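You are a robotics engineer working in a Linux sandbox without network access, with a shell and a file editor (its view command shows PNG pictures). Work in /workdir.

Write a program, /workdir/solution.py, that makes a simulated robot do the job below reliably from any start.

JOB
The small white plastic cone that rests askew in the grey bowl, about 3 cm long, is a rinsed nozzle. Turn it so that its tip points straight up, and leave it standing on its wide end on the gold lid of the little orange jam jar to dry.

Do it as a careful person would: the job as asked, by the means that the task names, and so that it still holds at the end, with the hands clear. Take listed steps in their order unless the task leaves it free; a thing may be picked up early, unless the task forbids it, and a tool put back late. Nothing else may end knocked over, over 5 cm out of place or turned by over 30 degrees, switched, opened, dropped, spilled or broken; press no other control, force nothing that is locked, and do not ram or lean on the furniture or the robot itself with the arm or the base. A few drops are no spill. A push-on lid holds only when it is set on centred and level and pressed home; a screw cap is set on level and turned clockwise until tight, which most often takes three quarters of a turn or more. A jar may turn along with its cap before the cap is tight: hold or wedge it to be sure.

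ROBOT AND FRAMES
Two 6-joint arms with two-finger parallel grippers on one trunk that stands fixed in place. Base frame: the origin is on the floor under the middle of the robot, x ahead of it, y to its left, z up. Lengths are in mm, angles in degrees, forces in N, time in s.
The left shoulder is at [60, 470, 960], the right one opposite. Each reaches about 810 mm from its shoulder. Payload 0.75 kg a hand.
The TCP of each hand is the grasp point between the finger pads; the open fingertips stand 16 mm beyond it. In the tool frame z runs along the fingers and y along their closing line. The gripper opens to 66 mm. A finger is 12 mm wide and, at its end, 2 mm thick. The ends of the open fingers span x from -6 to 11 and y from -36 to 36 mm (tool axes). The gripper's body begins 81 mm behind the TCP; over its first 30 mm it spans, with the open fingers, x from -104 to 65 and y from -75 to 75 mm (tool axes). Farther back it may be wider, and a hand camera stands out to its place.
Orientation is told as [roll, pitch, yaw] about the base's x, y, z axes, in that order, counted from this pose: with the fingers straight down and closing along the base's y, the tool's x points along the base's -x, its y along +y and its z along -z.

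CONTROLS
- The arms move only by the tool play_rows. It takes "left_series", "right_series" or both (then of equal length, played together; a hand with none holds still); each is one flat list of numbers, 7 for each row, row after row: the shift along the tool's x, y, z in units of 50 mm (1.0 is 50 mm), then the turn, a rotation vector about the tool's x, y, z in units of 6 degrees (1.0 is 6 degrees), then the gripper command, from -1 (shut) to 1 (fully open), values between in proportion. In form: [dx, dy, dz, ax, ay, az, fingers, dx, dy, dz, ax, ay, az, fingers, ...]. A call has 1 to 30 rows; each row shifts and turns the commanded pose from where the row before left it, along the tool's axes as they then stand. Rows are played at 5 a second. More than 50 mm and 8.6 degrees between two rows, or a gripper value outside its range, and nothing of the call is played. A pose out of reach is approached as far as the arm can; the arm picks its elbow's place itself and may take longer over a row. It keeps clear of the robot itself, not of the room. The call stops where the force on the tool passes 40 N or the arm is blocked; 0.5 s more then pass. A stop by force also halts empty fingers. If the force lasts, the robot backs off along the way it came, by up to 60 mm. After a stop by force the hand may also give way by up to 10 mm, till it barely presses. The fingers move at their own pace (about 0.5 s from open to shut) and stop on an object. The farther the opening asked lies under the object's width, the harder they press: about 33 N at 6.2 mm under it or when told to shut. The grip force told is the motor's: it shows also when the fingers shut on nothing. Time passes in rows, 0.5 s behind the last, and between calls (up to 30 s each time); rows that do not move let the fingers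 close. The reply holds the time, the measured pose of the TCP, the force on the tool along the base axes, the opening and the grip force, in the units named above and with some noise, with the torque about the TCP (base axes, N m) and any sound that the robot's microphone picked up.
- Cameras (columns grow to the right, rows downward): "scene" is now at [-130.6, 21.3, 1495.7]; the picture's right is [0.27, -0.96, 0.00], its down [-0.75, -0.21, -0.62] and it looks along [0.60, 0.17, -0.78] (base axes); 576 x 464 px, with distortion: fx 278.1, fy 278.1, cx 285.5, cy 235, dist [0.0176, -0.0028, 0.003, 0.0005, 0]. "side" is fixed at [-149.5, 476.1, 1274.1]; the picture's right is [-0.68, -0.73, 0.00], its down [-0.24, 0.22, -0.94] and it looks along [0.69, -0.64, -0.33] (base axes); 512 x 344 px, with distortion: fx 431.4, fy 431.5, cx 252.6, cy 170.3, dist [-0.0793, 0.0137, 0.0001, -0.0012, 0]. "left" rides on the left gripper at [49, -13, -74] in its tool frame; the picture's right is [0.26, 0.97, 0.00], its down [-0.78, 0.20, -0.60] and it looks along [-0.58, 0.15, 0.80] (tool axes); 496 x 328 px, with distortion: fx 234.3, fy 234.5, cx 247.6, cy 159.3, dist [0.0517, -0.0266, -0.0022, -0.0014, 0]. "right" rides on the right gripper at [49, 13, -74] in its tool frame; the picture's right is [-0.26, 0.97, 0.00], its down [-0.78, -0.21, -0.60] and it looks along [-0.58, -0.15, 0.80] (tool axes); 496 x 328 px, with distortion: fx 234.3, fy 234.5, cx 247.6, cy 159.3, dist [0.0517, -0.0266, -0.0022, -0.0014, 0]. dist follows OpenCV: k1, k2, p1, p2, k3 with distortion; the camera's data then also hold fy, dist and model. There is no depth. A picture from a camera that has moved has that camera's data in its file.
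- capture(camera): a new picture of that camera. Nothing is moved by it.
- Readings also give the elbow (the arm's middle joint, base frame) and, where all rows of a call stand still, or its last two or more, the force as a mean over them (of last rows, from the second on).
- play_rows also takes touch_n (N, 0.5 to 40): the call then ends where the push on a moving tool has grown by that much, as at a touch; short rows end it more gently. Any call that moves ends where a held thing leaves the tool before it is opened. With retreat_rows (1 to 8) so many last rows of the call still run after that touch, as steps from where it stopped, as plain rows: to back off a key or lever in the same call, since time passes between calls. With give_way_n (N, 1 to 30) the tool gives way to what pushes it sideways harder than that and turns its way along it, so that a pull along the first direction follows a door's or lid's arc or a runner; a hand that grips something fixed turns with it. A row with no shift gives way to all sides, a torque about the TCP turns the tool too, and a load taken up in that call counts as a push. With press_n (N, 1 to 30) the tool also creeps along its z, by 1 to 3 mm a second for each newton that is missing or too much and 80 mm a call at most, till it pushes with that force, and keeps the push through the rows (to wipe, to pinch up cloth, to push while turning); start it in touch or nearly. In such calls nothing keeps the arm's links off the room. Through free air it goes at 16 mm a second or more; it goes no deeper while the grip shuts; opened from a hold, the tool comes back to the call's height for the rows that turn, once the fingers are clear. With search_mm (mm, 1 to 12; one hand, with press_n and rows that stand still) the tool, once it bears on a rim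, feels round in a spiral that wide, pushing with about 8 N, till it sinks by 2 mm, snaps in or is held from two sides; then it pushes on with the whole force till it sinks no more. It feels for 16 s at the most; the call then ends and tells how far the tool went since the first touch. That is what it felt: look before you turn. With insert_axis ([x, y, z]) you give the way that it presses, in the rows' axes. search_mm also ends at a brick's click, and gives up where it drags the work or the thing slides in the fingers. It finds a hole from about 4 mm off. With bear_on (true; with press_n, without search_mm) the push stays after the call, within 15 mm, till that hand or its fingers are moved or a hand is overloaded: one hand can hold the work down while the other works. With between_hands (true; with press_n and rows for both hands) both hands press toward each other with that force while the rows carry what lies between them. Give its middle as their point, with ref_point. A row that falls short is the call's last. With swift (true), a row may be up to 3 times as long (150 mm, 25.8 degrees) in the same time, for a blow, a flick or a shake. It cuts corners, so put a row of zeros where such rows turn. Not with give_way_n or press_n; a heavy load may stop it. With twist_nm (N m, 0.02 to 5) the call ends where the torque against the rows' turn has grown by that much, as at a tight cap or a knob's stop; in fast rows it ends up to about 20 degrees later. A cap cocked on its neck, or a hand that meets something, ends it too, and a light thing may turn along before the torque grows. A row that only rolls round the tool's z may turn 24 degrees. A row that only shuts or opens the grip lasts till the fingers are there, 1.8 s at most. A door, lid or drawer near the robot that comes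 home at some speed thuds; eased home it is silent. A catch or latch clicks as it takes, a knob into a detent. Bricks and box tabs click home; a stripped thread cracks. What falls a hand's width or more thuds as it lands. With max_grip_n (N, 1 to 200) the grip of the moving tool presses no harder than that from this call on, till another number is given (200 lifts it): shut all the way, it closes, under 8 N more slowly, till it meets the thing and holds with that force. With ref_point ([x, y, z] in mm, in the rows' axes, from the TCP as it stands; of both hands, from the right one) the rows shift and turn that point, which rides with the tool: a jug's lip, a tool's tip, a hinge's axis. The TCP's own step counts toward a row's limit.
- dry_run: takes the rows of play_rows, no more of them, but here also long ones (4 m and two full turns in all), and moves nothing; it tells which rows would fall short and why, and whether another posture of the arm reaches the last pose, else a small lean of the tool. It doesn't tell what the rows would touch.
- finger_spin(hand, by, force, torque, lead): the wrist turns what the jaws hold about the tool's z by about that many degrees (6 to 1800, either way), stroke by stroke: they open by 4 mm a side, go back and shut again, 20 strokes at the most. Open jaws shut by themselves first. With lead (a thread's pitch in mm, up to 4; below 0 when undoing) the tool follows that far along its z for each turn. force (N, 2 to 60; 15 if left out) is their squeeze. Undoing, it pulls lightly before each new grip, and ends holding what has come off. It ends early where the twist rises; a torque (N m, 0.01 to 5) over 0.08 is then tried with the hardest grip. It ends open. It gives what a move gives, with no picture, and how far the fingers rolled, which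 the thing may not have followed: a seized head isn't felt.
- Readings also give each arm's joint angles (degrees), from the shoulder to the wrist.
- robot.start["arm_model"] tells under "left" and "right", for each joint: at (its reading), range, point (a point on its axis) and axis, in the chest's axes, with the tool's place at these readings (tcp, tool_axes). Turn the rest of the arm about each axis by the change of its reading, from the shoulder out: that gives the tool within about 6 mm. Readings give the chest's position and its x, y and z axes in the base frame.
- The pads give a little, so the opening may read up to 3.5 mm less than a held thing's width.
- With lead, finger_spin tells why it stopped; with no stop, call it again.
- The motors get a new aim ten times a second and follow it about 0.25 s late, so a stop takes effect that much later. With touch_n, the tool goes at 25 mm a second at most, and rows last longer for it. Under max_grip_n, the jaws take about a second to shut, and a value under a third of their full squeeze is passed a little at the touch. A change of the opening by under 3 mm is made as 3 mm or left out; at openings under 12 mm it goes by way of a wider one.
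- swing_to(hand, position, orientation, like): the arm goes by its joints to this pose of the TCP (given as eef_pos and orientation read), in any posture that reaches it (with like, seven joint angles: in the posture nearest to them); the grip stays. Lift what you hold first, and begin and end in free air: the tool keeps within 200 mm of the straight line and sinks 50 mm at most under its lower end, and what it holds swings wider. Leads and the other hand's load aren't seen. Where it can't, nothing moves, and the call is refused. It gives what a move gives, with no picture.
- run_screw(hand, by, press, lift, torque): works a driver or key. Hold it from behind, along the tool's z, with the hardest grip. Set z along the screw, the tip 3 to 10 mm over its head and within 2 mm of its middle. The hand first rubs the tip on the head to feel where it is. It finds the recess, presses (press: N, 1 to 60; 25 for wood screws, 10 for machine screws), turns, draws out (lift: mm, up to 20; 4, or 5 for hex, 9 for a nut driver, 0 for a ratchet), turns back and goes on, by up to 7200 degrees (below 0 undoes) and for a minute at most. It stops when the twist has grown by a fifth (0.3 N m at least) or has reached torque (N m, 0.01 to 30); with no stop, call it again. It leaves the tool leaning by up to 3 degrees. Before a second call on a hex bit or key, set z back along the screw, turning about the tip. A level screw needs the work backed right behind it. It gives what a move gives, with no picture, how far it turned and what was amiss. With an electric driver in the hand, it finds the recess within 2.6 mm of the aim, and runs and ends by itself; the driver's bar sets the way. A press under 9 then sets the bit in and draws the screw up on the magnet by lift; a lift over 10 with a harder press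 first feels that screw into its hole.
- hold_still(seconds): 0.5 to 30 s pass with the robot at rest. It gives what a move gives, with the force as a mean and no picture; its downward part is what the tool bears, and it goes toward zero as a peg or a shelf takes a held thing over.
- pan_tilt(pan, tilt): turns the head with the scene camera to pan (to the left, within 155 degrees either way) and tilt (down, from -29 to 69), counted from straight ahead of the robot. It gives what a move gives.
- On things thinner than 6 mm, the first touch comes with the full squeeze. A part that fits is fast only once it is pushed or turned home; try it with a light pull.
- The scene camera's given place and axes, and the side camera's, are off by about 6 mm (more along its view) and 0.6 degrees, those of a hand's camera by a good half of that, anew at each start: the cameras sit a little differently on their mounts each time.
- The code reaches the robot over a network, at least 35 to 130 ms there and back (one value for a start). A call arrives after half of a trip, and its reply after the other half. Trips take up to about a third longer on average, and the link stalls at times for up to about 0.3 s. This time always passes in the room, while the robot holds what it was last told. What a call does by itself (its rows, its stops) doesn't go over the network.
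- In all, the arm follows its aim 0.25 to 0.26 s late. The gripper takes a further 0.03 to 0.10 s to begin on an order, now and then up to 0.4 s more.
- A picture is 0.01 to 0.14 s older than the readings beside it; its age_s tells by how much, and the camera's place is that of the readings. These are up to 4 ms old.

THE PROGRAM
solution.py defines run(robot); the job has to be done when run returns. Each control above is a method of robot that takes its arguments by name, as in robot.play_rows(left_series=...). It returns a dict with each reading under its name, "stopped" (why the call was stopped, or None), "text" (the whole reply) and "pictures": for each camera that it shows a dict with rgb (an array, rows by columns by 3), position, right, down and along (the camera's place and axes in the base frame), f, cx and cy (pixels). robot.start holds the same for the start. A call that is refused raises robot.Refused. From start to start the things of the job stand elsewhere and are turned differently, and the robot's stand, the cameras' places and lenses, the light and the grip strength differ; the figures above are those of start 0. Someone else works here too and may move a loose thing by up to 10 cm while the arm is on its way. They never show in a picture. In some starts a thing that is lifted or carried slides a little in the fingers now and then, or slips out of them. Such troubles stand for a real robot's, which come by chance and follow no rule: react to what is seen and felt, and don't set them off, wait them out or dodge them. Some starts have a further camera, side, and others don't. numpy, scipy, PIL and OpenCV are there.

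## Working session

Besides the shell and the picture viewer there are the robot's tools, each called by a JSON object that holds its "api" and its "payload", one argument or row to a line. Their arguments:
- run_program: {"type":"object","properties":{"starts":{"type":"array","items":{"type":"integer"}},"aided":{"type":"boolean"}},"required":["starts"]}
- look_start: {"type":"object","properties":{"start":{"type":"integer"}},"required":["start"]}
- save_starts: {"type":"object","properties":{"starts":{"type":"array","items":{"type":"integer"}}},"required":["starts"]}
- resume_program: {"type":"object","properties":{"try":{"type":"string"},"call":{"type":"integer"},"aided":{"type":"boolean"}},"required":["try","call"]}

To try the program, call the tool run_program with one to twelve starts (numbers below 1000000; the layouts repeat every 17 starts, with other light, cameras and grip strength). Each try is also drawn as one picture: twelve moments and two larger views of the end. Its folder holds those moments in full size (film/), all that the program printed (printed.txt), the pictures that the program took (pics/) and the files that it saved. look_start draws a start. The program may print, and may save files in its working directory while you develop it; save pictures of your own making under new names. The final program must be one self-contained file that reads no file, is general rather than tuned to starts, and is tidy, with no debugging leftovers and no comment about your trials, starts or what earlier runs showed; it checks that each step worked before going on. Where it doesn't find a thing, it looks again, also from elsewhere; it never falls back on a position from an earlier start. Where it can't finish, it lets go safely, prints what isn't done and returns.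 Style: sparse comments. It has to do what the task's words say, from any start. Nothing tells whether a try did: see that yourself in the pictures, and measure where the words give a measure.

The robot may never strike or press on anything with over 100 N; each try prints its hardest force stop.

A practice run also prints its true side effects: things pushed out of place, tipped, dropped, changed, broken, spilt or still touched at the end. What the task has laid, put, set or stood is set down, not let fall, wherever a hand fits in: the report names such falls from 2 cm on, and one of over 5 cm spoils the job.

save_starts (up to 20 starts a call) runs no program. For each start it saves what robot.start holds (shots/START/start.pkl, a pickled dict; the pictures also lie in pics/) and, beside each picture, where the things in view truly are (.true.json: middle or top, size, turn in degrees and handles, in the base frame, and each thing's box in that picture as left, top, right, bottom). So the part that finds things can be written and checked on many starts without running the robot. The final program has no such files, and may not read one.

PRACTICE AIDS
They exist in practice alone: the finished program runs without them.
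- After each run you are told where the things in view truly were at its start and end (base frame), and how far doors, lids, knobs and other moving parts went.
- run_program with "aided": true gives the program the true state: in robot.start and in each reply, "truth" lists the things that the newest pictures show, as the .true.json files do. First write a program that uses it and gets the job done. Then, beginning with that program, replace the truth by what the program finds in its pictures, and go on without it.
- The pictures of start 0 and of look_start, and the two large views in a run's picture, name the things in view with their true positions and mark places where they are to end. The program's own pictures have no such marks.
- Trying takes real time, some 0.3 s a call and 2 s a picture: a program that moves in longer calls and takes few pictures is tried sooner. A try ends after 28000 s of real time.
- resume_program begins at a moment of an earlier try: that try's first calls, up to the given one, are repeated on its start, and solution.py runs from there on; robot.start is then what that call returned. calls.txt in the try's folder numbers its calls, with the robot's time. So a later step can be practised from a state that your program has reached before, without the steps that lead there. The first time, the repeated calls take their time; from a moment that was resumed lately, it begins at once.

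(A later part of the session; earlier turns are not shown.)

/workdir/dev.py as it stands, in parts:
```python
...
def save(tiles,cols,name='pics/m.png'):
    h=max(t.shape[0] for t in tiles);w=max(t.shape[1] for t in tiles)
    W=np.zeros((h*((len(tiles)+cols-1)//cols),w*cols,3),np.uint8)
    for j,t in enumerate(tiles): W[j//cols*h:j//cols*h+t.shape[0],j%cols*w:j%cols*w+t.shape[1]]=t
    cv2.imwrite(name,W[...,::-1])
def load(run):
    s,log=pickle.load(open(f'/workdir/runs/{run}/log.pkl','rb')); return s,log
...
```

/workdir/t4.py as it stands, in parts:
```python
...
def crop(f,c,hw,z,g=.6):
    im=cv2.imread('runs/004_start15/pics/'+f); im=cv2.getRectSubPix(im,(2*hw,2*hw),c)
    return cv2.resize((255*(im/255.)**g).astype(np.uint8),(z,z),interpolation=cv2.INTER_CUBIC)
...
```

{"api": "run_program", "payload": {
  "starts": [126,127,128,129,130,131,132,133,134,135,136,139]
}}

```text
start 126: the program ran to its end; ended at 102 s after 49 calls; force stops 0; side effects: none; picture: runs/019_start126/film.png
truly, at the start (base frame, mm): sealant nozzle middle [416.0, 38.0, 873.0], turned 179.0 degrees; apricot jam jar middle [349.0, -80.0, 872.0], turned 45.0 degrees; bowl middle [410.0, 63.0, 880.0], turned 180.0 degrees; hob power key middle [416.0, -258.0, 856.0], slid to -0.0 (shut 0.0, open 2.0); back ring key middle [416.0, -313.0, 856.0], slid to -0.0 (shut 0.0, open 2.0); front ring key middle [416.0, -368.0, 856.0], slid to -0.0 (shut 0.0, open 2.0); hob minus key middle [416.0, -423.0, 856.0], slid to -0.0 (shut 0.0, open 2.0); hob plus key middle [416.0, -478.0, 856.0], slid to -0.0 (shut 0.0, open 2.0); cutlery drawer middle [488.0, -327.0, 712.0], slid to 0.0 (shut 0.0, open 350.0)
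truly, at the end (base frame, mm): sealant nozzle middle [349.0, -80.0, 907.0], turned 52.0 degrees; apricot jam jar middle [349.0, -80.0, 872.0], turned 45.0 degrees; hob plus key middle [416.0, -478.0, 856.0], slid to -0.0 (shut 0.0, open 2.0); hob minus key middle [416.0, -423.0, 856.0], slid to -0.0 (shut 0.0, open 2.0); front ring key middle [416.0, -368.0, 856.0], slid to -0.0 (shut 0.0, open 2.0); back ring key middle [416.0, -313.0, 856.0], slid to -0.0 (shut 0.0, open 2.0); hob power key middle [416.0, -258.0, 856.0], slid to -0.0 (shut 0.0, open 2.0)
truly, parts that move: hob power key slides from 0 (shut) to 2 (open) mm: -0 at the start, -0 to -0 on the way, -0 at the end; back ring key slides from 0 (shut) to 2 (open) mm: -0 at the start, -0 to -0 on the way, -0 at the end; front ring key slides from 0 (shut) to 2 (open) mm: -0 at the start, -0 to -0 on the way, -0 at the end; hob minus key slides from 0 (shut) to 2 (open) mm: -0 at the start, -0 to -0 on the way, -0 at the end; hob plus key slides from 0 (shut) to 2 (open) mm: -0 at the start, -0 to -0 on the way, -0 at the end; cutlery drawer slides from 0 (shut) to 350 (open) mm: 0 at the start, 0 to 0 on the way, 0 at the end; right sink cupboard door turns from 0 (shut) to 100 (open) degrees: 0 at the start, 0 to 0 on the way, 0 at the end
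The nozzle stands on the lid.

start 127: the program ran to its end; ended at 97 s after 47 calls; force stops 0; side effects: none; picture: runs/019_start127/film.png
truly, at the start (base frame, mm): sealant nozzle middle [466.0, 165.0, 873.0], turned 179.0 degrees; apricot jam jar middle [483.0, 51.0, 872.0], turned 147.0 degrees; bowl middle [460.0, 190.0, 880.0], turned 180.0 degrees
truly, at the end (base frame, mm): sealant nozzle middle [486.0, 51.0, 907.0], turned 61.0 degrees; apricot jam jar middle [483.0, 51.0, 872.0], turned 147.0 degrees; front ring key middle [466.0, -468.0, 856.0], slid to -0.0 (shut 0.0, open 2.0); back ring key middle [466.0, -413.0, 856.0], slid to -0.0 (shut 0.0, open 2.0); hob minus key middle [466.0, -523.0, 856.0], slid to -0.0 (shut 0.0, open 2.0); hob power key middle [466.0, -358.0, 856.0], slid to -0.0 (shut 0.0, open 2.0); hob plus key middle [466.0, -578.0, 856.0], slid to -0.0 (shut 0.0, open 2.0); bowl middle [460.0, 190.0, 880.0], turned 180.0 degrees
truly, parts that move: tap spout turns from -28 (shut) to 28 (open) degrees: 0 at the start, 0 to 0 on the way, 0 at the end; back ring key slides from 0 (shut) to 2 (open) mm: -0 at the start, -0 to -0 on the way, -0 at the end; hob power key slides from 0 (shut) to 2 (open) mm: -0 at the start, -0 to -0 on the way, -0 at the end; front ring key slides from 0 (shut) to 2 (open) mm: -0 at the start, -0 to -0 on the way, -0 at the end; hob minus key slides from 0 (shut) to 2 (open) mm: -0 at the start, -0 to -0 on the way, -0 at the end; hob plus key slides from 0 (shut) to 2 (open) mm: -0 at the start, -0 to -0 on the way, -0 at the end
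The nozzle stands on the lid.

start 128: the program ran to its end; ended at 87 s after 47 calls; force stops 0; side effects: none; picture: runs/019_start128/film.png
truly, at the start (base frame, mm): sealant nozzle middle [416.0, 183.0, 873.0], turned 179.0 degrees; apricot jam jar middle [456.0, 77.0, 872.0], turned 106.0 degrees; bowl middle [410.0, 208.0, 880.0], turned -180.0 degrees; hob power key middle [416.0, -308.0, 856.0], slid to -0.0 (shut 0.0, open 2.0); back ring key middle [416.0, -363.0, 856.0], slid to -0.0 (shut 0.0, open 2.0)
truly, at the end (base frame, mm): sealant nozzle middle [456.0, 75.0, 907.0], turned -133.0 degrees; apricot jam jar middle [456.0, 77.0, 872.0], turned 106.0 degrees; hob minus key middle [416.0, -473.0, 856.0], slid to -0.0 (shut 0.0, open 2.0); front ring key middle [416.0, -418.0, 856.0], slid to -0.0 (shut 0.0, open 2.0); hob plus key middle [416.0, -528.0, 856.0], slid to -0.0 (shut 0.0, open 2.0); back ring key middle [416.0, -363.0, 856.0], slid to -0.0 (shut 0.0, open 2.0); hob power key middle [416.0, -308.0, 856.0], slid to -0.0 (shut 0.0, open 2.0); bowl middle [410.0, 208.0, 880.0], turned -180.0 degrees; cutlery drawer middle [488.0, -377.0, 712.0], slid to 0.0 (shut 0.0, open 350.0)
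truly, parts that move: hob power key slides from 0 (shut) to 2 (open) mm: -0 at the start, -0 to -0 on the way, -0 at the end; back ring key slides from 0 (shut) to 2 (open) mm: -0 at the start, -0 to -0 on the way, -0 at the end; cutlery drawer slides from 0 (shut) to 350 (open) mm: 0 at the start, 0 to 0 on the way, 0 at the end; tap spout turns from -28 (shut) to 28 (open) degrees: 0 at the start, 0 to 0 on the way, 0 at the end; hob minus key slides from 0 (shut) to 2 (open) mm: -0 at the start, -0 to -0 on the way, -0 at the end; front ring key slides from 0 (shut) to 2 (open) mm: -0 at the start, -0 to -0 on the way, -0 at the end; hob plus key slides from 0 (shut) to 2 (open) mm: -0 at the start, -0 to -0 on the way, -0 at the end
The nozzle stands on the lid.

start 129: the program ran to its end; ended at 103 s after 49 calls; force stops 0; side effects: none; picture: runs/019_start129/film.png
truly, at the start (base frame, mm): sealant nozzle middle [366.0, 231.0, 873.0], turned 179.0 degrees; apricot jam jar middle [262.0, -20.0, 872.0], turned -173.0 degrees; bowl middle [360.0, 256.0, 880.0], turned -180.0 degrees; hob power key middle [366.0, -308.0, 856.0], slid to -0.0 (shut 0.0, open 2.0); back ring key middle [366.0, -363.0, 856.0], slid to -0.0 (shut 0.0, open 2.0); front ring key middle [366.0, -418.0, 856.0], slid to -0.0 (shut 0.0, open 2.0); dish rack middle [703.0, -12.0, 988.0], turned -90.0 degrees
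truly, at the end (base frame, mm): sealant nozzle middle [261.0, -20.0, 907.0], turned 60.0 degrees; apricot jam jar middle [262.0, -20.0, 872.0], turned -173.0 degrees; hob minus key middle [366.0, -473.0, 856.0], slid to -0.0 (shut 0.0, open 2.0); front ring key middle [366.0, -418.0, 856.0], slid to -0.0 (shut 0.0, open 2.0); hob plus key middle [366.0, -528.0, 856.0], slid to -0.0 (shut 0.0, open 2.0); back ring key middle [366.0, -363.0, 856.0], slid to -0.0 (shut 0.0, open 2.0); hob power key middle [366.0, -308.0, 856.0], slid to -0.0 (shut 0.0, open 2.0); bowl middle [360.0, 256.0, 880.0], turned -180.0 degrees; cutlery drawer middle [438.0, -377.0, 712.0], slid to 0.0 (shut 0.0, open 350.0); tap spout middle [714.0, 473.0, 902.0], turned to 0.0 degrees (shut -28.0, open 28.0)
truly, parts that move: hob power key slides from 0 (shut) to 2 (open) mm: -0 at the start, -0 to -0 on the way, -0 at the end; back ring key slides from 0 (shut) to 2 (open) mm: -0 at the start, -0 to -0 on the way, -0 at the end; front ring key slides from 0 (shut) to 2 (open) mm: -0 at the start, -0 to -0 on the way, -0 at the end; tap spout turns from -28 (shut) to 28 (open) degrees: 0 at the start, 0 to 0 on the way, 0 at the end; hob minus key slides from 0 (shut) to 2 (open) mm: -0 at the start, -0 to -0 on the way, -0 at the end; hob plus key slides from 0 (shut) to 2 (open) mm: -0 at the start, -0 to -0 on the way, -0 at the end; cutlery drawer slides from 0 (shut) to 350 (open) mm: 0 at the start, 0 to 0 on the way, 0 at the end
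The nozzle stands on the lid.

start 130: the program ran to its end; ended at 99 s after 50 calls; force stops 0; side effects: none; picture: runs/019_start130/film.png
truly, at the start (base frame, mm): sealant nozzle middle [416.0, 265.0, 873.0], turned 179.0 degrees; apricot jam jar middle [453.0, 137.0, 872.0], turned 146.0 degrees; bowl middle [410.0, 290.0, 880.0], turned 180.0 degrees; hob power key middle [416.0, -258.0, 856.0], slid to -0.0 (shut 0.0, open 2.0); back ring key middle [416.0, -313.0, 856.0], slid to -0.0 (shut 0.0, open 2.0); front ring key middle [416.0, -368.0, 856.0], slid to -0.0 (shut 0.0, open 2.0)
truly, at the end (base frame, mm): sealant nozzle middle [456.0, 137.0, 907.0], turned 50.0 degrees; apricot jam jar middle [453.0, 137.0, 872.0], turned 146.0 degrees; hob plus key middle [416.0, -478.0, 856.0], slid to -0.0 (shut 0.0, open 2.0); hob minus key middle [416.0, -423.0, 856.0], slid to -0.0 (shut 0.0, open 2.0); front ring key middle [416.0, -368.0, 856.0], slid to -0.0 (shut 0.0, open 2.0); bowl middle [410.0, 290.0, 880.0], turned -180.0 degrees; back ring key middle [416.0, -313.0, 856.0], slid to -0.0 (shut 0.0, open 2.0); hob power key middle [416.0, -258.0, 856.0], slid to -0.0 (shut 0.0, open 2.0)
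truly, parts that move: hob power key slides from 0 (shut) to 2 (open) mm: -0 at the start, -0 to -0 on the way, -0 at the end; back ring key slides from 0 (shut) to 2 (open) mm: -0 at the start, -0 to -0 on the way, -0 at the end; front ring key slides from 0 (shut) to 2 (open) mm: -0 at the start, -0 to -0 on the way, -0 at the end; hob plus key slides from 0 (shut) to 2 (open) mm: -0 at the start, -0 to -0 on the way, -0 at the end; hob minus key slides from 0 (shut) to 2 (open) mm: -0 at the start, -0 to -0 on the way, -0 at the end; tap spout turns from -28 (shut) to 28 (open) degrees: 0 at the start, 0 to 0 on the way, 0 at the end
The nozzle stands on the lid.

start 131: the program ran to its end; ended at 88 s after 49 calls; force stops 0; side effects: none; picture: runs/019_start131/film.png
truly, at the start (base frame, mm): sealant nozzle middle [466.0, -88.0, 873.0], turned 179.0 degrees; apricot jam jar middle [368.0, -200.0, 872.0], turned 151.0 degrees; hob power key middle [466.0, -308.0, 856.0], slid to -0.0 (shut 0.0, open 2.0); back ring key middle [466.0, -363.0, 856.0], slid to -0.0 (shut 0.0, open 2.0); front ring key middle [466.0, -418.0, 856.0], slid to -0.0 (shut 0.0, open 2.0); hob minus key middle [466.0, -473.0, 856.0], slid to -0.0 (shut 0.0, open 2.0); bowl middle [460.0, -63.0, 880.0], turned -180.0 degrees
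truly, at the end (base frame, mm): sealant nozzle middle [368.0, -198.0, 907.0], turned 85.0 degrees; apricot jam jar middle [368.0, -200.0, 872.0], turned 151.0 degrees; hob minus key middle [466.0, -473.0, 856.0], slid to -0.0 (shut 0.0, open 2.0); front ring key middle [466.0, -418.0, 856.0], slid to -0.0 (shut 0.0, open 2.0); hob plus key middle [466.0, -528.0, 856.0], slid to -0.0 (shut 0.0, open 2.0); back ring key middle [466.0, -363.0, 856.0], slid to -0.0 (shut 0.0, open 2.0); hob power key middle [466.0, -308.0, 856.0], slid to -0.0 (shut 0.0, open 2.0)
truly, parts that move: hob power key slides from 0 (shut) to 2 (open) mm: -0 at the start, -0 to -0 on the way, -0 at the end; back ring key slides from 0 (shut) to 2 (open) mm: -0 at the start, -0 to -0 on the way, -0 at the end; front ring key slides from 0 (shut) to 2 (open) mm: -0 at the start, -0 to -0 on the way, -0 at the end; hob minus key slides from 0 (shut) to 2 (open) mm: -0 at the start, -0 to -0 on the way, -0 at the end; cutlery drawer slides from 0 (shut) to 350 (open) mm: 0 at the start, 0 to 0 on the way, 0 at the end; right sink cupboard door turns from 0 (shut) to 100 (open) degrees: 0 at the start, 0 to 0 on the way, 0 at the end; hob plus key slides from 0 (shut) to 2 (open) mm: -0 at the start, -0 to -0 on the way, -0 at the end
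The nozzle stands on the lid.

start 132: the program ran to its end; ended at 128 s after 66 calls; force stops 0; side effects: none; picture: runs/019_start132/film.png
truly, at the start (base frame, mm): sealant nozzle middle [416.0, -2.0, 873.0], turned 179.0 degrees; apricot jam jar middle [384.0, -159.0, 872.0], turned 159.0 degrees; bowl middle [410.0, 23.0, 880.0], turned -180.0 degrees; hob power key middle [416.0, -258.0, 856.0], slid to -0.0 (shut 0.0, open 2.0); back ring key middle [416.0, -313.0, 856.0], slid to -0.0 (shut 0.0, open 2.0); front ring key middle [416.0, -368.0, 856.0], slid to -0.0 (shut 0.0, open 2.0); hob minus key middle [416.0, -423.0, 856.0], slid to -0.0 (shut 0.0, open 2.0); hob plus key middle [416.0, -478.0, 856.0], slid to -0.0 (shut 0.0, open 2.0)
truly, at the end (base frame, mm): sealant nozzle middle [381.0, -160.0, 907.0], turned 175.0 degrees; apricot jam jar middle [384.0, -159.0, 872.0], turned 159.0 degrees; hob minus key middle [416.0, -423.0, 856.0], slid to -0.0 (shut 0.0, open 2.0); hob plus key middle [416.0, -478.0, 856.0], slid to -0.0 (shut 0.0, open 2.0); front ring key middle [416.0, -368.0, 856.0], slid to -0.0 (shut 0.0, open 2.0); back ring key middle [416.0, -313.0, 856.0], slid to -0.0 (shut 0.0, open 2.0); hob power key middle [416.0, -258.0, 856.0], slid to -0.0 (shut 0.0, open 2.0)
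truly, parts that move: hob power key slides from 0 (shut) to 2 (open) mm: -0 at the start, -0 to -0 on the way, -0 at the end; back ring key slides from 0 (shut) to 2 (open) mm: -0 at the start, -0 to -0 on the way, -0 at the end; front ring key slides from 0 (shut) to 2 (open) mm: -0 at the start, -0 to -0 on the way, -0 at the end; hob minus key slides from 0 (shut) to 2 (open) mm: -0 at the start, -0 to -0 on the way, -0 at the end; hob plus key slides from 0 (shut) to 2 (open) mm: -0 at the start, -0 to -0 on the way, -0 at the end; cutlery drawer slides from 0 (shut) to 350 (open) mm: 0 at the start, 0 to 0 on the way, 0 at the end; right sink cupboard door turns from 0 (shut) to 100 (open) degrees: 0 at the start, 0 to 0 on the way, 0 at the end
Setback: the nozzle has moved.
The nozzle stands on the lid.

start 133: the program ran to its end; ended at 91 s after 50 calls; force stops 0; side effects: none; picture: runs/019_start133/film.png
truly, at the start (base frame, mm): sealant nozzle middle [366.0, -118.0, 873.0], turned 179.0 degrees; apricot jam jar middle [290.0, -210.0, 872.0], turned -153.0 degrees; front ring key middle [366.0, -418.0, 856.0], slid to -0.0 (shut 0.0, open 2.0); back ring key middle [366.0, -363.0, 856.0], slid to -0.0 (shut 0.0, open 2.0); hob minus key middle [366.0, -473.0, 856.0], slid to -0.0 (shut 0.0, open 2.0); hob power key middle [366.0, -308.0, 856.0], slid to -0.0 (shut 0.0, open 2.0); hob plus key middle [366.0, -528.0, 856.0], slid to -0.0 (shut 0.0, open 2.0); tap spout middle [715.0, 473.0, 902.0], turned to 0.0 degrees (shut -28.0, open 28.0); bowl middle [360.0, -93.0, 880.0], turned 180.0 degrees; kitchen tap middle [756.0, 513.0, 943.0], turned to -0.0 degrees (shut 0.0, open 28.0); cutlery drawer middle [438.0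, -377.0, 712.0], slid to 0.0 (shut 0.0, open 350.0)
truly, at the end (base frame, mm): sealant nozzle middle [293.0, -213.0, 907.0], turned 56.0 degrees; apricot jam jar middle [290.0, -211.0, 872.0], turned -152.0 degrees; hob minus key middle [366.0, -473.0, 856.0], slid to -0.0 (shut 0.0, open 2.0); front ring key middle [366.0, -418.0, 856.0], slid to -0.0 (shut 0.0, open 2.0); hob plus key middle [366.0, -528.0, 856.0], slid to -0.0 (shut 0.0, open 2.0); back ring key middle [366.0, -363.0, 856.0], slid to -0.0 (shut 0.0, open 2.0); hob power key middle [366.0, -308.0, 856.0], slid to -0.0 (shut 0.0, open 2.0); cutlery drawer middle [438.0, -377.0, 712.0], slid to 0.0 (shut 0.0, open 350.0); bowl middle [360.0, -93.0, 880.0], turned 180.0 degrees; tap spout middle [715.0, 473.0, 902.0], turned to 0.0 degrees (shut -28.0, open 28.0)
truly, parts that move: front ring key slides from 0 (shut) to 2 (open) mm: -0 at the start, -0 to -0 on the way, -0 at the end; back ring key slides from 0 (shut) to 2 (open) mm: -0 at the start, -0 to -0 on the way, -0 at the end; hob minus key slides from 0 (shut) to 2 (open) mm: -0 at the start, -0 to -0 on the way, -0 at the end; hob power key slides from 0 (shut) to 2 (open) mm: -0 at the start, -0 to -0 on the way, -0 at the end; hob plus key slides from 0 (shut) to 2 (open) mm: -0 at the start, -0 to -0 on the way, -0 at the end; tap spout turns from -28 (shut) to 28 (open) degrees: 0 at the start, 0 to 0 on the way, 0 at the end; kitchen tap turns from 0 (shut) to 28 (open) degrees: -0 at the start, -0 to -0 on the way, -0 at the end; cutlery drawer slides from 0 (shut) to 350 (open) mm: 0 at the start, 0 to 0 on the way, 0 at the end
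The nozzle stands on the lid.

start 134: the program ran to its end; ended at 104 s after 51 calls; force stops 0; side effects: none; picture: runs/019_start134/film.png
truly, at the start (base frame, mm): sealant nozzle middle [366.0, 192.0, 873.0], turned 179.0 degrees; apricot jam jar middle [346.0, 56.0, 872.0], turned 144.0 degrees; bowl middle [360.0, 217.0, 880.0], turned 180.0 degrees; hob power key middle [366.0, -308.0, 856.0], slid to -0.0 (shut 0.0, open 2.0); back ring key middle [366.0, -363.0, 856.0], slid to -0.0 (shut 0.0, open 2.0); front ring key middle [366.0, -418.0, 856.0], slid to -0.0 (shut 0.0, open 2.0); tap spout middle [715.0, 473.0, 902.0], turned to 0.0 degrees (shut -28.0, open 28.0); dish rack middle [703.0, -12.0, 988.0], turned -90.0 degrees
truly, at the end (base frame, mm): sealant nozzle middle [345.0, 55.0, 907.0], turned 61.0 degrees; apricot jam jar middle [346.0, 56.0, 872.0], turned 144.0 degrees; hob minus key middle [366.0, -473.0, 856.0], slid to -0.0 (shut 0.0, open 2.0); front ring key middle [366.0, -418.0, 856.0], slid to -0.0 (shut 0.0, open 2.0); hob plus key middle [366.0, -528.0, 856.0], slid to -0.0 (shut 0.0, open 2.0); back ring key middle [366.0, -363.0, 856.0], slid to -0.0 (shut 0.0, open 2.0); hob power key middle [366.0, -308.0, 856.0], slid to -0.0 (shut 0.0, open 2.0); bowl middle [360.0, 217.0, 880.0], turned 180.0 degrees; cutlery drawer middle [438.0, -377.0, 712.0], slid to 0.0 (shut 0.0, open 350.0); tap spout middle [715.0, 473.0, 902.0], turned to 0.0 degrees (shut -28.0, open 28.0)
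truly, parts that move: hob power key slides from 0 (shut) to 2 (open) mm: -0 at the start, -0 to -0 on the way, -0 at the end; back ring key slides from 0 (shut) to 2 (open) mm: -0 at the start, -0 to -0 on the way, -0 at the end; front ring key slides from 0 (shut) to 2 (open) mm: -0 at the start, -0 to -0 on the way, -0 at the end; tap spout turns from -28 (shut) to 28 (open) degrees: 0 at the start, 0 to 0 on the way, 0 at the end; hob minus key slides from 0 (shut) to 2 (open) mm: -0 at the start, -0 to -0 on the way, -0 at the end; hob plus key slides from 0 (shut) to 2 (open) mm: -0 at the start, -0 to -0 on the way, -0 at the end; cutlery drawer slides from 0 (shut) to 350 (open) mm: 0 at the start, 0 to 0 on the way, 0 at the end
The nozzle stands on the lid.

start 135: the program ran to its end; ended at 99 s after 47 calls; force stops 0; side effects: none; picture: runs/019_start135/film.png
truly, at the start (base frame, mm): sealant nozzle middle [466.0, 203.0, 873.0], turned 179.0 degrees; apricot jam jar middle [474.0, 48.0, 872.0], turned -29.0 degrees; bowl middle [460.0, 228.0, 880.0], turned -180.0 degrees; hob power key middle [466.0, -308.0, 856.0], slid to -0.0 (shut 0.0, open 2.0); back ring key middle [466.0, -363.0, 856.0], slid to -0.0 (shut 0.0, open 2.0)
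truly, at the end (base frame, mm): sealant nozzle middle [471.0, 48.0, 907.0], turned 43.0 degrees; apricot jam jar middle [474.0, 48.0, 872.0], turned -30.0 degrees; hob minus key middle [466.0, -473.0, 856.0], slid to -0.0 (shut 0.0, open 2.0); front ring key middle [466.0, -418.0, 856.0], slid to -0.0 (shut 0.0, open 2.0); hob plus key middle [466.0, -528.0, 856.0], slid to -0.0 (shut 0.0, open 2.0); back ring key middle [466.0, -363.0, 856.0], slid to -0.0 (shut 0.0, open 2.0); hob power key middle [466.0, -308.0, 856.0], slid to -0.0 (shut 0.0, open 2.0); bowl middle [460.0, 228.0, 880.0], turned -179.0 degrees
truly, parts that move: hob power key slides from 0 (shut) to 2 (open) mm: -0 at the start, -0 to -0 on the way, -0 at the end; back ring key slides from 0 (shut) to 2 (open) mm: -0 at the start, -0 to -0 on the way, -0 at the end; hob minus key slides from 0 (shut) to 2 (open) mm: -0 at the start, -0 to -0 on the way, -0 at the end; hob plus key slides from 0 (shut) to 2 (open) mm: -0 at the start, -0 to -0 on the way, -0 at the end; front ring key slides from 0 (shut) to 2 (open) mm: -0 at the start, -0 to -0 on the way, -0 at the end; tap spout turns from -28 (shut) to 28 (open) degrees: 0 at the start, 0 to 0 on the way, 0 at the end
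The nozzle stands on the lid.

start 136: the program ran to its end; ended at 18 s after 12 calls; force stops 12, the hardest at 40 N; side effects: none; picture: runs/019_start136/film.png
truly, at the start (base frame, mm): sealant nozzle middle [466.0, 174.0, 873.0], turned 179.0 degrees; apricot jam jar middle [447.0, -78.0, 872.0], turned -70.0 degrees; bowl middle [460.0, 199.0, 880.0], turned 180.0 degrees; dish cloth middle [370.0, 1101.0, 852.0], its own corners [[259.0, 1184.0, 851.0], [287.0, 991.0, 851.0], [480.0, 1021.0, 851.0], [450.0, 1209.0, 851.0]], 100% lying open; timer dial middle [570.0, 960.0, 883.0], turned to 0.0 degrees (shut 0.0, open 300.0)
truly, at the end (base frame, mm): sealant nozzle middle [466.0, 174.0, 873.0], turned 179.0 degrees; apricot jam jar middle [447.0, -78.0, 872.0], turned -70.0 degrees; bowl middle [460.0, 199.0, 880.0], turned 180.0 degrees
truly, parts that move: timer dial turns from 0 (shut) to 300 (open) degrees: 0 at the start, 0 to 0 on the way, 0 at the end
Setback: the left arm was stopped: stopped in row 6 (left hand): the force on the tool passed its limit at 40 N (the readings are from after the stop); the commanded pose is now the measured one.
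Setback: the left arm was stopped: stopped in row 4 (left hand): the force on the tool passed its limit at 40 N (the readings are from after the stop); the commanded pose is now the measured one.
Setback: the left arm was stopped: stopped in row 4 (left hand): the force on the tool passed its limit at 40 N (the readings are from after the stop); the commanded pose is now the measured one.
Setback: the left arm was stopped: stopped in row 4 (left hand): the force on the tool passed its limit at 40 N (the readings are from after the stop); the commanded pose is now the measured one.
Setback: the left arm was stopped: stopped in row 5 (left hand): the force on the tool passed its limit at 40 N (the readings are from after the stop); the commanded pose is now the measured one.
Setback: the left arm was stopped: stopped in row 5 (left hand): the force on the tool passed its limit at 40 N (the readings are from after the stop); the commanded pose is now the measured one.
Setback: the left arm was stopped: stopped in row 4 (left hand): the force on the tool passed its limit at 40 N (the readings are from after the stop); the commanded pose is now the measured one.
Setback: the left arm was stopped: stopped in row 4 (left hand): the force on the tool passed its limit at 40 N (the readings are from after the stop); the commanded pose is now the measured one.
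Setback: the left arm was stopped: stopped in row 4 (left hand): the force on the tool passed its limit at 40 N (the readings are from after the stop); the commanded pose is now the measured one.
Setback: the left arm was stopped: stopped in row 4 (left hand): the force on the tool passed its limit at 40 N (the readings are from after the stop); the commanded pose is now the measured one.
Setback: the left arm was stopped: stopped in row 4 (left hand): the force on the tool passed its limit at 40 N (the readings are from after the stop); the commanded pose is now the measured one.
Setback: the left arm was stopped: stopped in row 4 (left hand): the force on the tool passed its limit at 40 N (the readings are from after the stop); the commanded pose is now the measured one.
Not done: the nozzle does not stand on the lid.
Not done: the hand could not be taken away.

start 139: the program ran to its end; ended at 90 s after 47 calls; force stops 0; side effects: none; picture: runs/019_start139/film.png
truly, at the start (base frame, mm): sealant nozzle middle [466.0, -114.0, 873.0], turned 179.0 degrees; apricot jam jar middle [501.0, -196.0, 872.0], turned 157.0 degrees; bowl middle [460.0, -89.0, 880.0], turned -180.0 degrees; hob power key middle [466.0, -308.0, 856.0], slid to -0.0 (shut 0.0, open 2.0); back ring key middle [466.0, -363.0, 856.0], slid to -0.0 (shut 0.0, open 2.0); front ring key middle [466.0, -418.0, 856.0], slid to -0.0 (shut 0.0, open 2.0); hob minus key middle [466.0, -473.0, 856.0], slid to -0.0 (shut 0.0, open 2.0)
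truly, at the end (base frame, mm): sealant nozzle middle [499.0, -198.0, 907.0], turned 88.0 degrees; apricot jam jar middle [501.0, -196.0, 872.0], turned 157.0 degrees; hob minus key middle [466.0, -473.0, 856.0], slid to -0.0 (shut 0.0, open 2.0); front ring key middle [466.0, -418.0, 856.0], slid to -0.0 (shut 0.0, open 2.0); hob plus key middle [466.0, -528.0, 856.0], slid to -0.0 (shut 0.0, open 2.0); back ring key middle [466.0, -363.0, 856.0], slid to -0.0 (shut 0.0, open 2.0); hob power key middle [466.0, -308.0, 856.0], slid to -0.0 (shut 0.0, open 2.0)
truly, parts that move: hob power key slides from 0 (shut) to 2 (open) mm: -0 at the start, -0 to -0 on the way, -0 at the end; back ring key slides from 0 (shut) to 2 (open) mm: -0 at the start, -0 to -0 on the way, -0 at the end; front ring key slides from 0 (shut) to 2 (open) mm: -0 at the start, -0 to -0 on the way, -0 at the end; hob minus key slides from 0 (shut) to 2 (open) mm: -0 at the start, -0 to -0 on the way, -0 at the end; cutlery drawer slides from 0 (shut) to 350 (open) mm: 0 at the start, 0 to 0 on the way, 0 at the end; right sink cupboard door turns from 0 (shut) to 100 (open) degrees: 0 at the start, 0 to 0 on the way, 0 at the end; hob plus key slides from 0 (shut) to 2 (open) mm: -0 at the start, -0 to -0 on the way, -0 at the end
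The nozzle stands on the lid.
```

View /workdir/runs/019_start136/film.png

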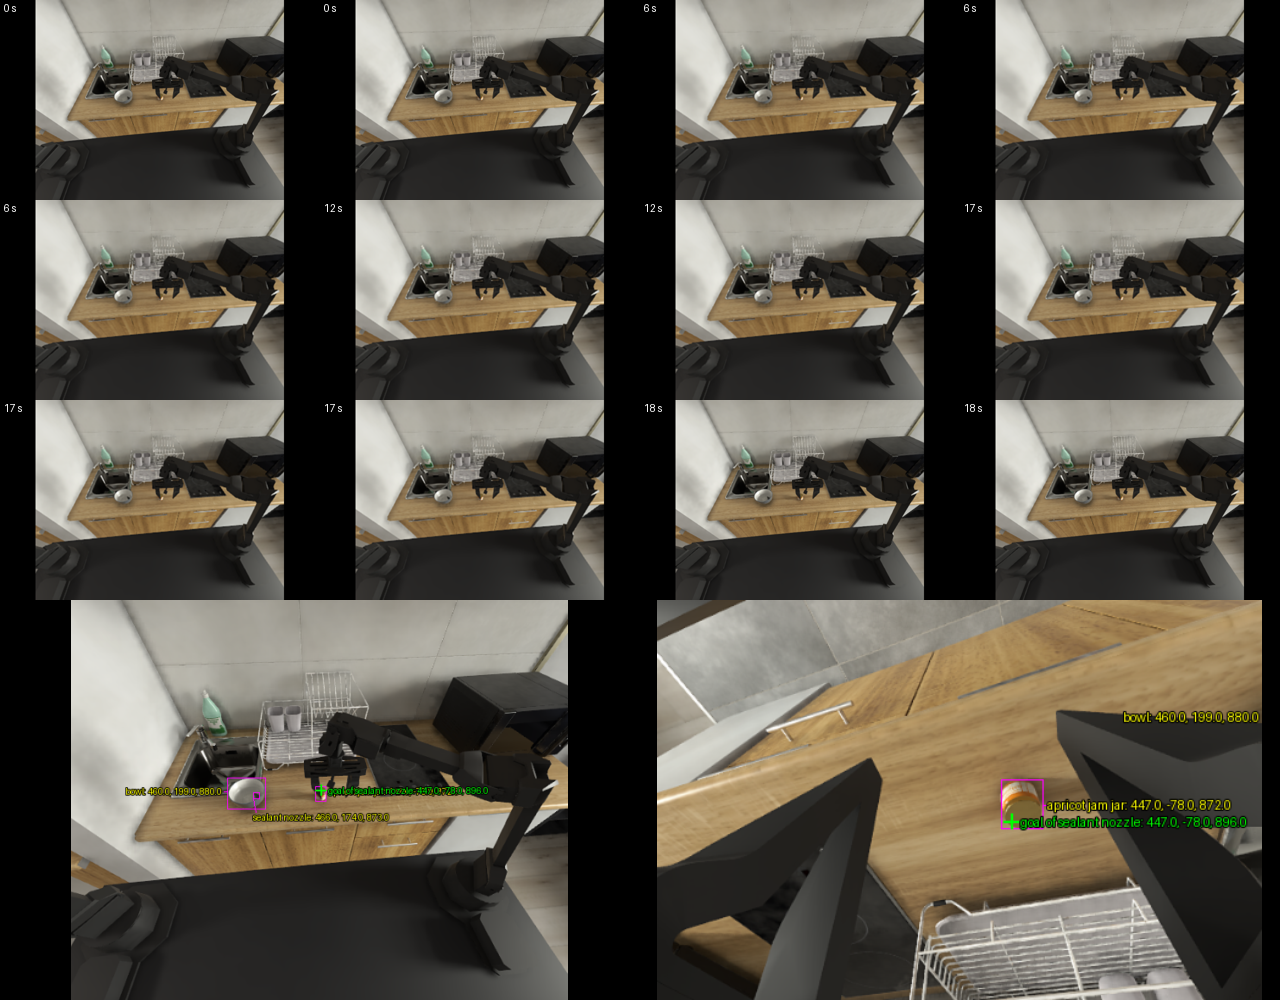

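{"api": "save_starts", "payload": {
  "starts": [136]
}}

```text
shots/136: start.pkl, pics/000_scene.true.json, pics/000_right.true.json, pics/000_left.true.json, pics/000_side.true.json
```

```bash
cd /workdir && cat runs/019_start136/calls.txt; ls runs/019_start136/pics runs/019_start136/film; ls shots | tr '\n' ' '
```

```text
1 1.8 s play_rows
2 3.2 s play_rows
3 4.7 s play_rows
4 6.1 s play_rows
5 7.5 s play_rows
6 9.0 s play_rows
7 10.4 s play_rows
8 11.7 s play_rows
9 13.1 s play_rows
10 14.7 s play_rows
11 16.1 s play_rows
12 17.5 s play_rows
runs/019_start136/film:
00_0s.png
01_0s.png
02_6s.png
03_6s.png
04_6s.png
05_12s.png
06_12s.png
07_17s.png
08_17s.png
09_17s.png
10_18s.png
11_18s.png

runs/019_start136/pics:
000_left.json
000_left.png
000_right.json
000_right.png
000_scene.json
000_scene.png
000_side.json
000_side.png
0 1 10 11 12 13 136 14 15 16 2 3 4 5 6 7 8 9 
```

```bash
cd /workdir && python - <<'E'
from dev import *
from PIL import Image
s=pickle.load(open('shots/136/start.pkl','rb'))
for k,v in s.items():
    if k not in('pictures','arm_model','text','truth'): print(k,v)
print(s['arm_model']['left'])
for n in (0,1,2,5):
    t=pickle.load(open(f'shots/{n}/start.pkl','rb')); print(n,t['left_eef_pos'],t['left_joint angles'],t['right_eef_pos'])
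ims=[Image.open(f'runs/019_start136/pics/000_{c}.png').convert('RGB') for c in('left','side','scene')]
S=Image.new('RGB',(sum(i.width for i in ims),464)); x=0
for i in ims: S.paste(i,(x,0)); x+=i.width
S.save('/tmp/m136.png')
E
python - <<'E'
import glob,json
import numpy as np
for side in('left','right'):
    P=[(f.split('/')[1],json.load(open(f))['position']) for f in sorted(glob.glob(f'runs/*/pics/000_{side}.json'))]
    A=np.array([p for _,p in P]); print(side,len(A),np.percentile(A,[0,2,50,98,100],axis=0).round().tolist())
    m=np.median(A,0); print([(n,p) for n,p in P if np.linalg.norm(np.array(p)-m)>170])
E
```

```text
stopped None
time_s 0.0
left_eef_pos [208.5, 801.3, 1080.9]
left_orientation [0.3, 0.0, 0.0]
left_contact_force [-0.2, 0.1, -0.6]
left_ft_torque [-0.04, -0.01, 0.0]
left_gripper_width 66.0
left_finger_force 0.0
left_joint angles [-65.8, 0.7, 0.0, 85.2, -0.2, 93.9, -65.9]
left_elbow [86.1, 527.0, 1259.1]
right_eef_pos [276.0, -90.8, 1059.7]
right_orientation [-0.6, 0.3, 0.0]
right_contact_force [0.3, 0.3, 0.9]
right_ft_torque [-0.05, 0.0, 0.0]
right_gripper_width 66.0
right_finger_force 0.0
right_joint angles [60.3, 16.1, 0.0, 68.7, 0.0, 95.9, 60.2]
right_elbow [129.0, -348.1, 1231.9]
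chest position [-0.2, 0.0, 960.1]
chest axes [[1.0, -0.0004, 0.0], [0.0004, 1.0, 0.0], [0.0, 0.0, 1.0]]
head pan, tilt [-5.7, 49.5]
{'at': [-65.83, 0.66, 0.0, 85.25, -0.19, 93.88, -65.86], 'range': [[-175.0, 175.0], [-104.0, 70.0], [0.0, 0.0], [2.0, 178.0], [-175.0, 175.0], [-105.0, 126.0], [-175.0, 175.0]], 'point': [[60.0, 470.0, -48.1], [60.0, 470.0, 0.0], [60.0, 470.0, 0.0], [85.8, 527.5, 299.3], [167.5, 709.5, 313.6], [208.3, 800.5, 320.7], [208.2, 801.0, 216.0]], 'axis': [[0.0, 0.0, -1.0], [-0.9123, 0.4095, 0.0], [0.0, 0.0, 0.0], [-0.9123, 0.4095, 0.0], [-0.4085, -0.91, -0.0714], [-0.9124, 0.4093, 0.0032], [0.0014, -0.0047, 1.0]], 'slides': [False, False, False, False, False, False, False], 'tcp': [208.1, 801.4, 121.0], 'tool_axes': [[-1.0, -0.0005, 0.0006], [-0.0005, 1.0, 0.0047], [-0.0006, 0.0047, -1.0]]}
0 [301.0, 187.9, 1081.2] [49.5, 2.9, 0.0, 82.5, 0.0, 95.4, 49.5] [267.6, -112.1, 1088.3]
1 [404.4, 399.4, 1109.7] [11.5, -0.4, 0.0, 81.0, 0.1, 100.0, 11.5] [287.2, -44.5, 1082.6]
2 [330.0, 257.9, 1084.4] [38.2, -2.5, 0.0, 88.3, 0.0, 95.0, 38.1] [288.8, -23.8, 1058.2]
5 [284.7, 55.8, 1059.0] [61.5, 24.5, 0.0, 55.9, 0.1, 100.5, 61.4] [356.3, -273.1, 1081.1]
left 97 [[160.0, -5.0, 1110.0], [213.0, 6.0, 1131.0], [253.0, 183.0, 1134.0], [387.0, 458.0, 1228.0], [387.0, 789.0, 1244.0]]
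[('003_start1', [356.8, 387.4, 1183.4]), ('003_start12', [348.2, 458.2, 1151.8]), ('003_start15', [386.7, 339.0, 1133.6]), ('003_start9', [335.1, 353.4, 1134.5]), ('004_start15', [386.7, 339.0, 1133.6]), ('005_start15', [386.7, 339.0, 1133.6]), ('006_start1', [356.8, 387.4, 1183.4]), ('006_start9', [335.1, 353.4, 1134.5]), ('007_start9', [335.1, 353.4, 1134.5]), ('008_start28', [349.8, 350.8, 1186.5]), ('008_start29', [241.6, 6.2, 1131.8]), ('008_start31', [348.0, 458.5, 1153.0]), ('010_start36', [340.6, 366.6, 1164.3]), ('010_start38', [241.9, 5.5, 1131.5]), ('011_start36', [340.6, 366.6, 1164.3]), ('011_start38', [241.9, 5.5, 1131.5]), ('012_start111', [375.9, 316.4, 1134.1]), ('012_start113', [332.1, 346.6, 1193.9]), ('013_start45', [291.9, 422.8, 1175.6]), ('017_start114', [241.5, 9.0, 1131.7]), ('017_start116', [347.4, 458.5, 1109.7]), ('017_start123', [241.2, 13.2, 1131.9]), ('017_start124', [241.9, 7.2, 1131.6]), ('019_start131', [349.9, 458.5, 1209.9]), ('019_start133', [348.7, 458.4, 1183.3]), ('019_start136', [160.3, 789.1, 1154.2]), ('019_start139', [242.5, -4.6, 1131.0])]
right 97 [[206.0, -457.0, 1111.0], [220.0, -402.0, 1130.0], [242.0, -77.0, 1134.0], [360.0, 5.0, 1223.0], [377.0, 12.0, 1232.0]]
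[('003_start12', [285.5, -307.3, 1156.9]), ('003_start3', [360.5, -352.1, 1169.5]), ('003_start4', [293.3, -275.8, 1159.4]), ('005_start3', [360.5, -352.1, 1169.5]), ('006_start13', [316.0, -256.0, 1175.7]), ('006_start4', [293.3, -275.8, 1159.4]), ('007_start13', [316.0, -256.0, 1175.7]), ('007_start4', [293.3, -275.8, 1159.4]), ('008_start20', [334.3, -384.3, 1179.3]), ('008_start22', [325.9, -277.4, 1167.1]), ('008_start28', [348.4, -457.4, 1111.0]), ('008_start29', [341.9, -335.5, 1172.8]), ('008_start31', [303.6, -376.7, 1157.4]), ('009_start20', [334.3, -384.3, 1179.3]), ('009_start21', [262.3, -269.3, 1183.4]), ('009_start30', [314.4, -294.0, 1134.8]), ('010_start38', [295.2, -270.7, 1199.0]), ('011_start38', [295.2, -270.7, 1199.0]), ('012_start105', [265.2, -305.5, 1170.7]), ('012_start106', [377.1, -341.5, 1135.5]), ('012_start113', [348.4, -457.4, 1111.1]), ('017_start114', [277.0, -345.7, 1205.6]), ('017_start116', [205.5, -356.2, 1218.4]), ('019_start131', [248.7, -283.6, 1215.7]), ('019_start133', [305.7, -396.9, 1187.7]), ('019_start139', [269.4, -261.2, 1208.0])]
```

View /tmp/m136.png

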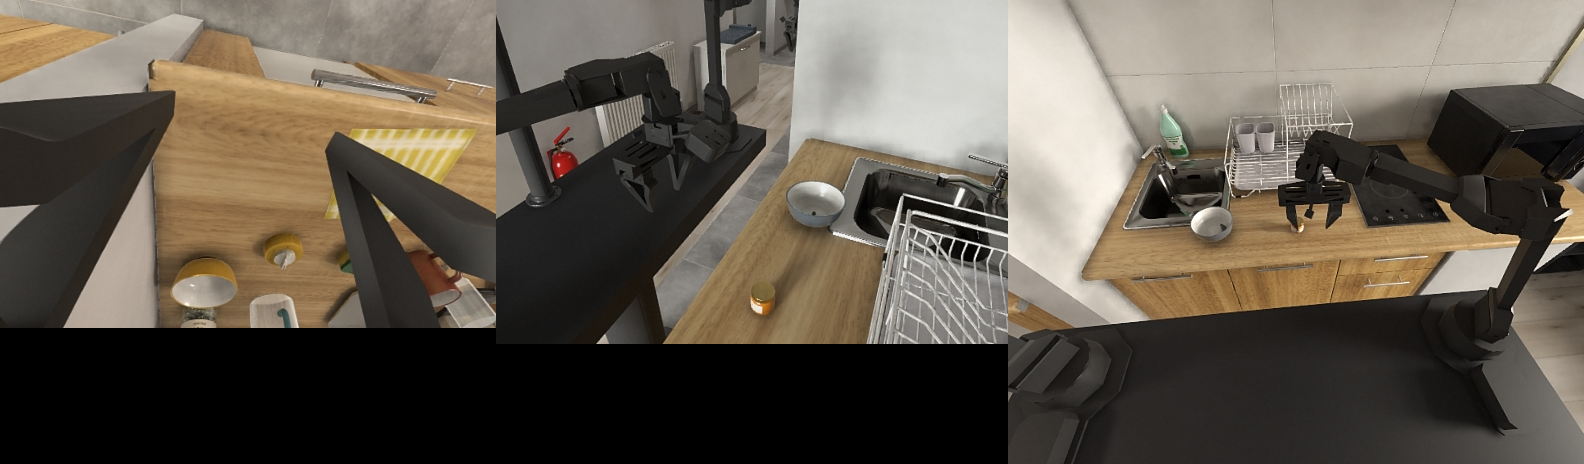

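```bash
cd /workdir && python - <<'E'
from dev import *
from PIL import Image, ImageDraw
s=pickle.load(open('shots/136/start.pkl','rb'))
im=Image.fromarray(s['pictures']['left']['rgb']).crop((0,0,260,328)).resize((780,984),Image.BICUBIC)
im2=Image.fromarray(s['pictures']['scene']['rgb']).crop((0,100,200,428)).resize((600,984),Image.BICUBIC)
S=Image.new('RGB',(1380,984));S.paste(im,(0,0));S.paste(im2,(780,0));S.save('/tmp/w.png')
E
```

```text
(no output)
```

View /tmp/w.png

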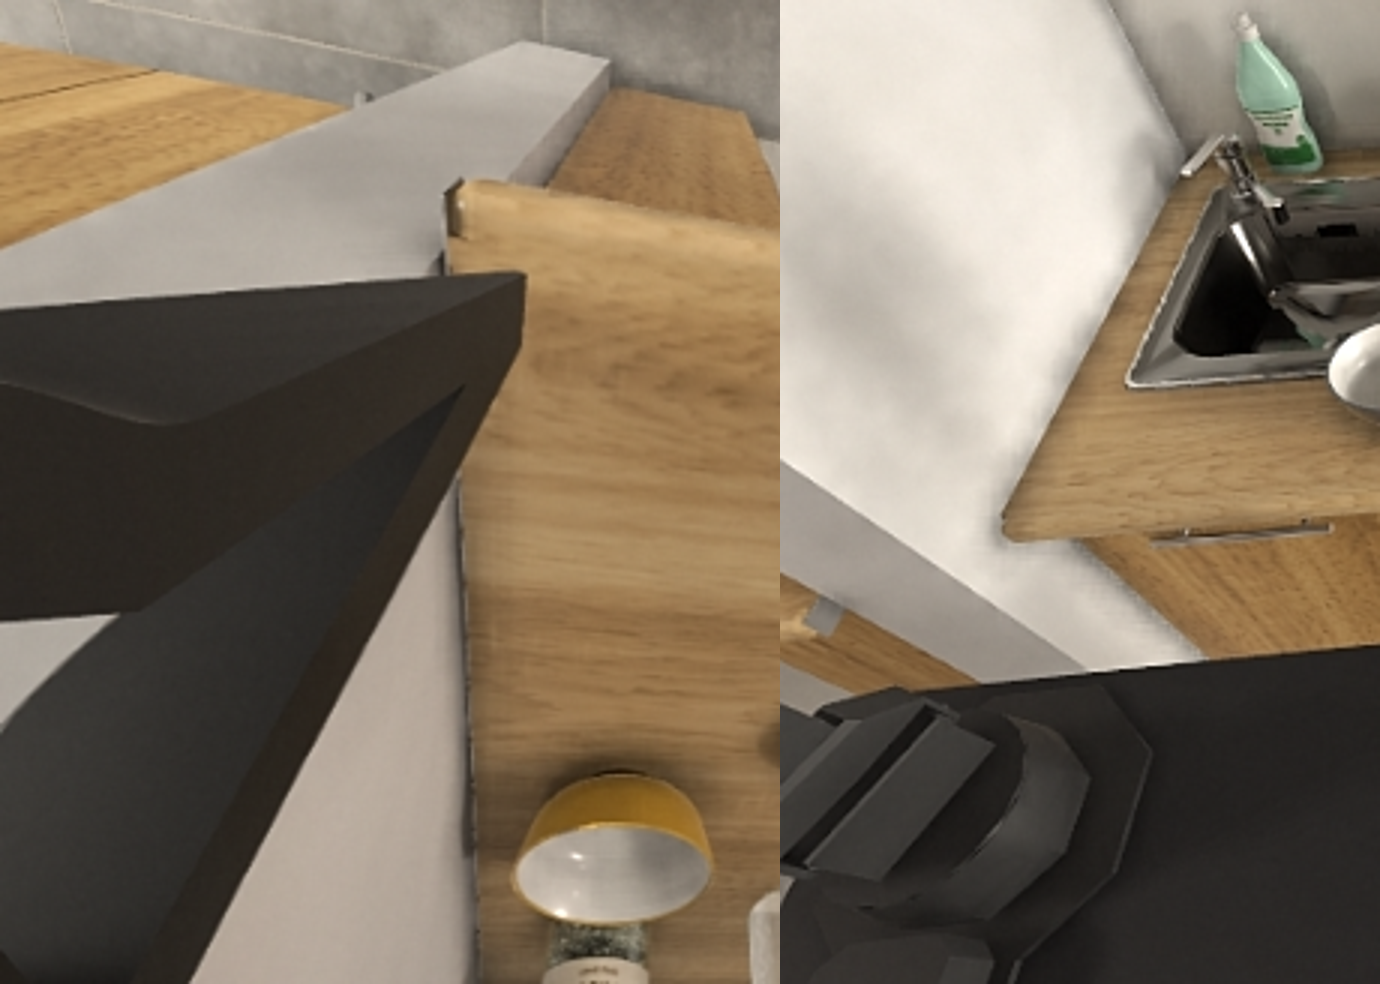

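{"api": "save_starts", "payload": {
  "starts": [1020,1037,1054,1071,1088,1105,1122,1139,1028,1045,1062,1079,1096,1113,1032,1049,1066,1083,1100,1117]
}}

```text
shots/1020: start.pkl, pics/000_scene.true.json, pics/000_right.true.json, pics/000_left.true.json, pics/000_side.true.json
shots/1037: start.pkl, pics/000_scene.true.json, pics/000_right.true.json, pics/000_left.true.json, pics/000_side.true.json
shots/1054: start.pkl, pics/000_scene.true.json, pics/000_right.true.json, pics/000_left.true.json, pics/000_side.true.json
shots/1071: start.pkl, pics/000_scene.true.json, pics/000_right.true.json, pics/000_left.true.json, pics/000_side.true.json
shots/1088: start.pkl, pics/000_scene.true.json, pics/000_right.true.json, pics/000_left.true.json, pics/000_side.true.json
shots/1105: start.pkl, pics/000_scene.true.json, pics/000_right.true.json, pics/000_left.true.json, pics/000_side.true.json
shots/1122: start.pkl, pics/000_scene.true.json, pics/000_right.true.json, pics/000_left.true.json, pics/000_side.true.json
shots/1139: start.pkl, pics/000_scene.true.json, pics/000_right.true.json, pics/000_left.true.json, pics/000_side.true.json
shots/1028: start.pkl, pics/000_scene.true.json, pics/000_right.true.json, pics/000_left.true.json, pics/000_side.true.json
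shots/1045: start.pkl, pics/000_scene.true.json, pics/000_right.true.json, pics/000_left.true.json, pics/000_side.true.json
shots/1062: start.pkl, pics/000_scene.true.json, pics/000_right.true.json, pics/000_left.true.json, pics/000_side.true.json
shots/1079: start.pkl, pics/000_scene.true.json, pics/000_right.true.json, pics/000_left.true.json, pics/000_side.true.json
shots/1096: start.pkl, pics/000_scene.true.json, pics/000_right.true.json, pics/000_left.true.json, pics/000_side.true.json
shots/1113: start.pkl, pics/000_scene.true.json, pics/000_right.true.json, pics/000_left.true.json, pics/000_side.true.json
shots/1032: start.pkl, pics/000_scene.true.json, pics/000_right.true.json, pics/000_left.true.json, pics/000_side.true.json
shots/1049: start.pkl, pics/000_scene.true.json, pics/000_right.true.json, pics/000_left.true.json, pics/000_side.true.json
shots/1066: start.pkl, pics/000_scene.true.json, pics/000_right.true.json, pics/000_left.true.json, pics/000_side.true.json
shots/1083: start.pkl, pics/000_scene.true.json, pics/000_right.true.json, pics/000_left.true.json, pics/000_side.true.json
shots/1100: start.pkl, pics/000_scene.true.json, pics/000_right.true.json, pics/000_left.true.json, pics/000_side.true.json
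shots/1117: start.pkl, pics/000_scene.true.json, pics/000_right.true.json, pics/000_left.true.json, pics/000_side.true.json
```

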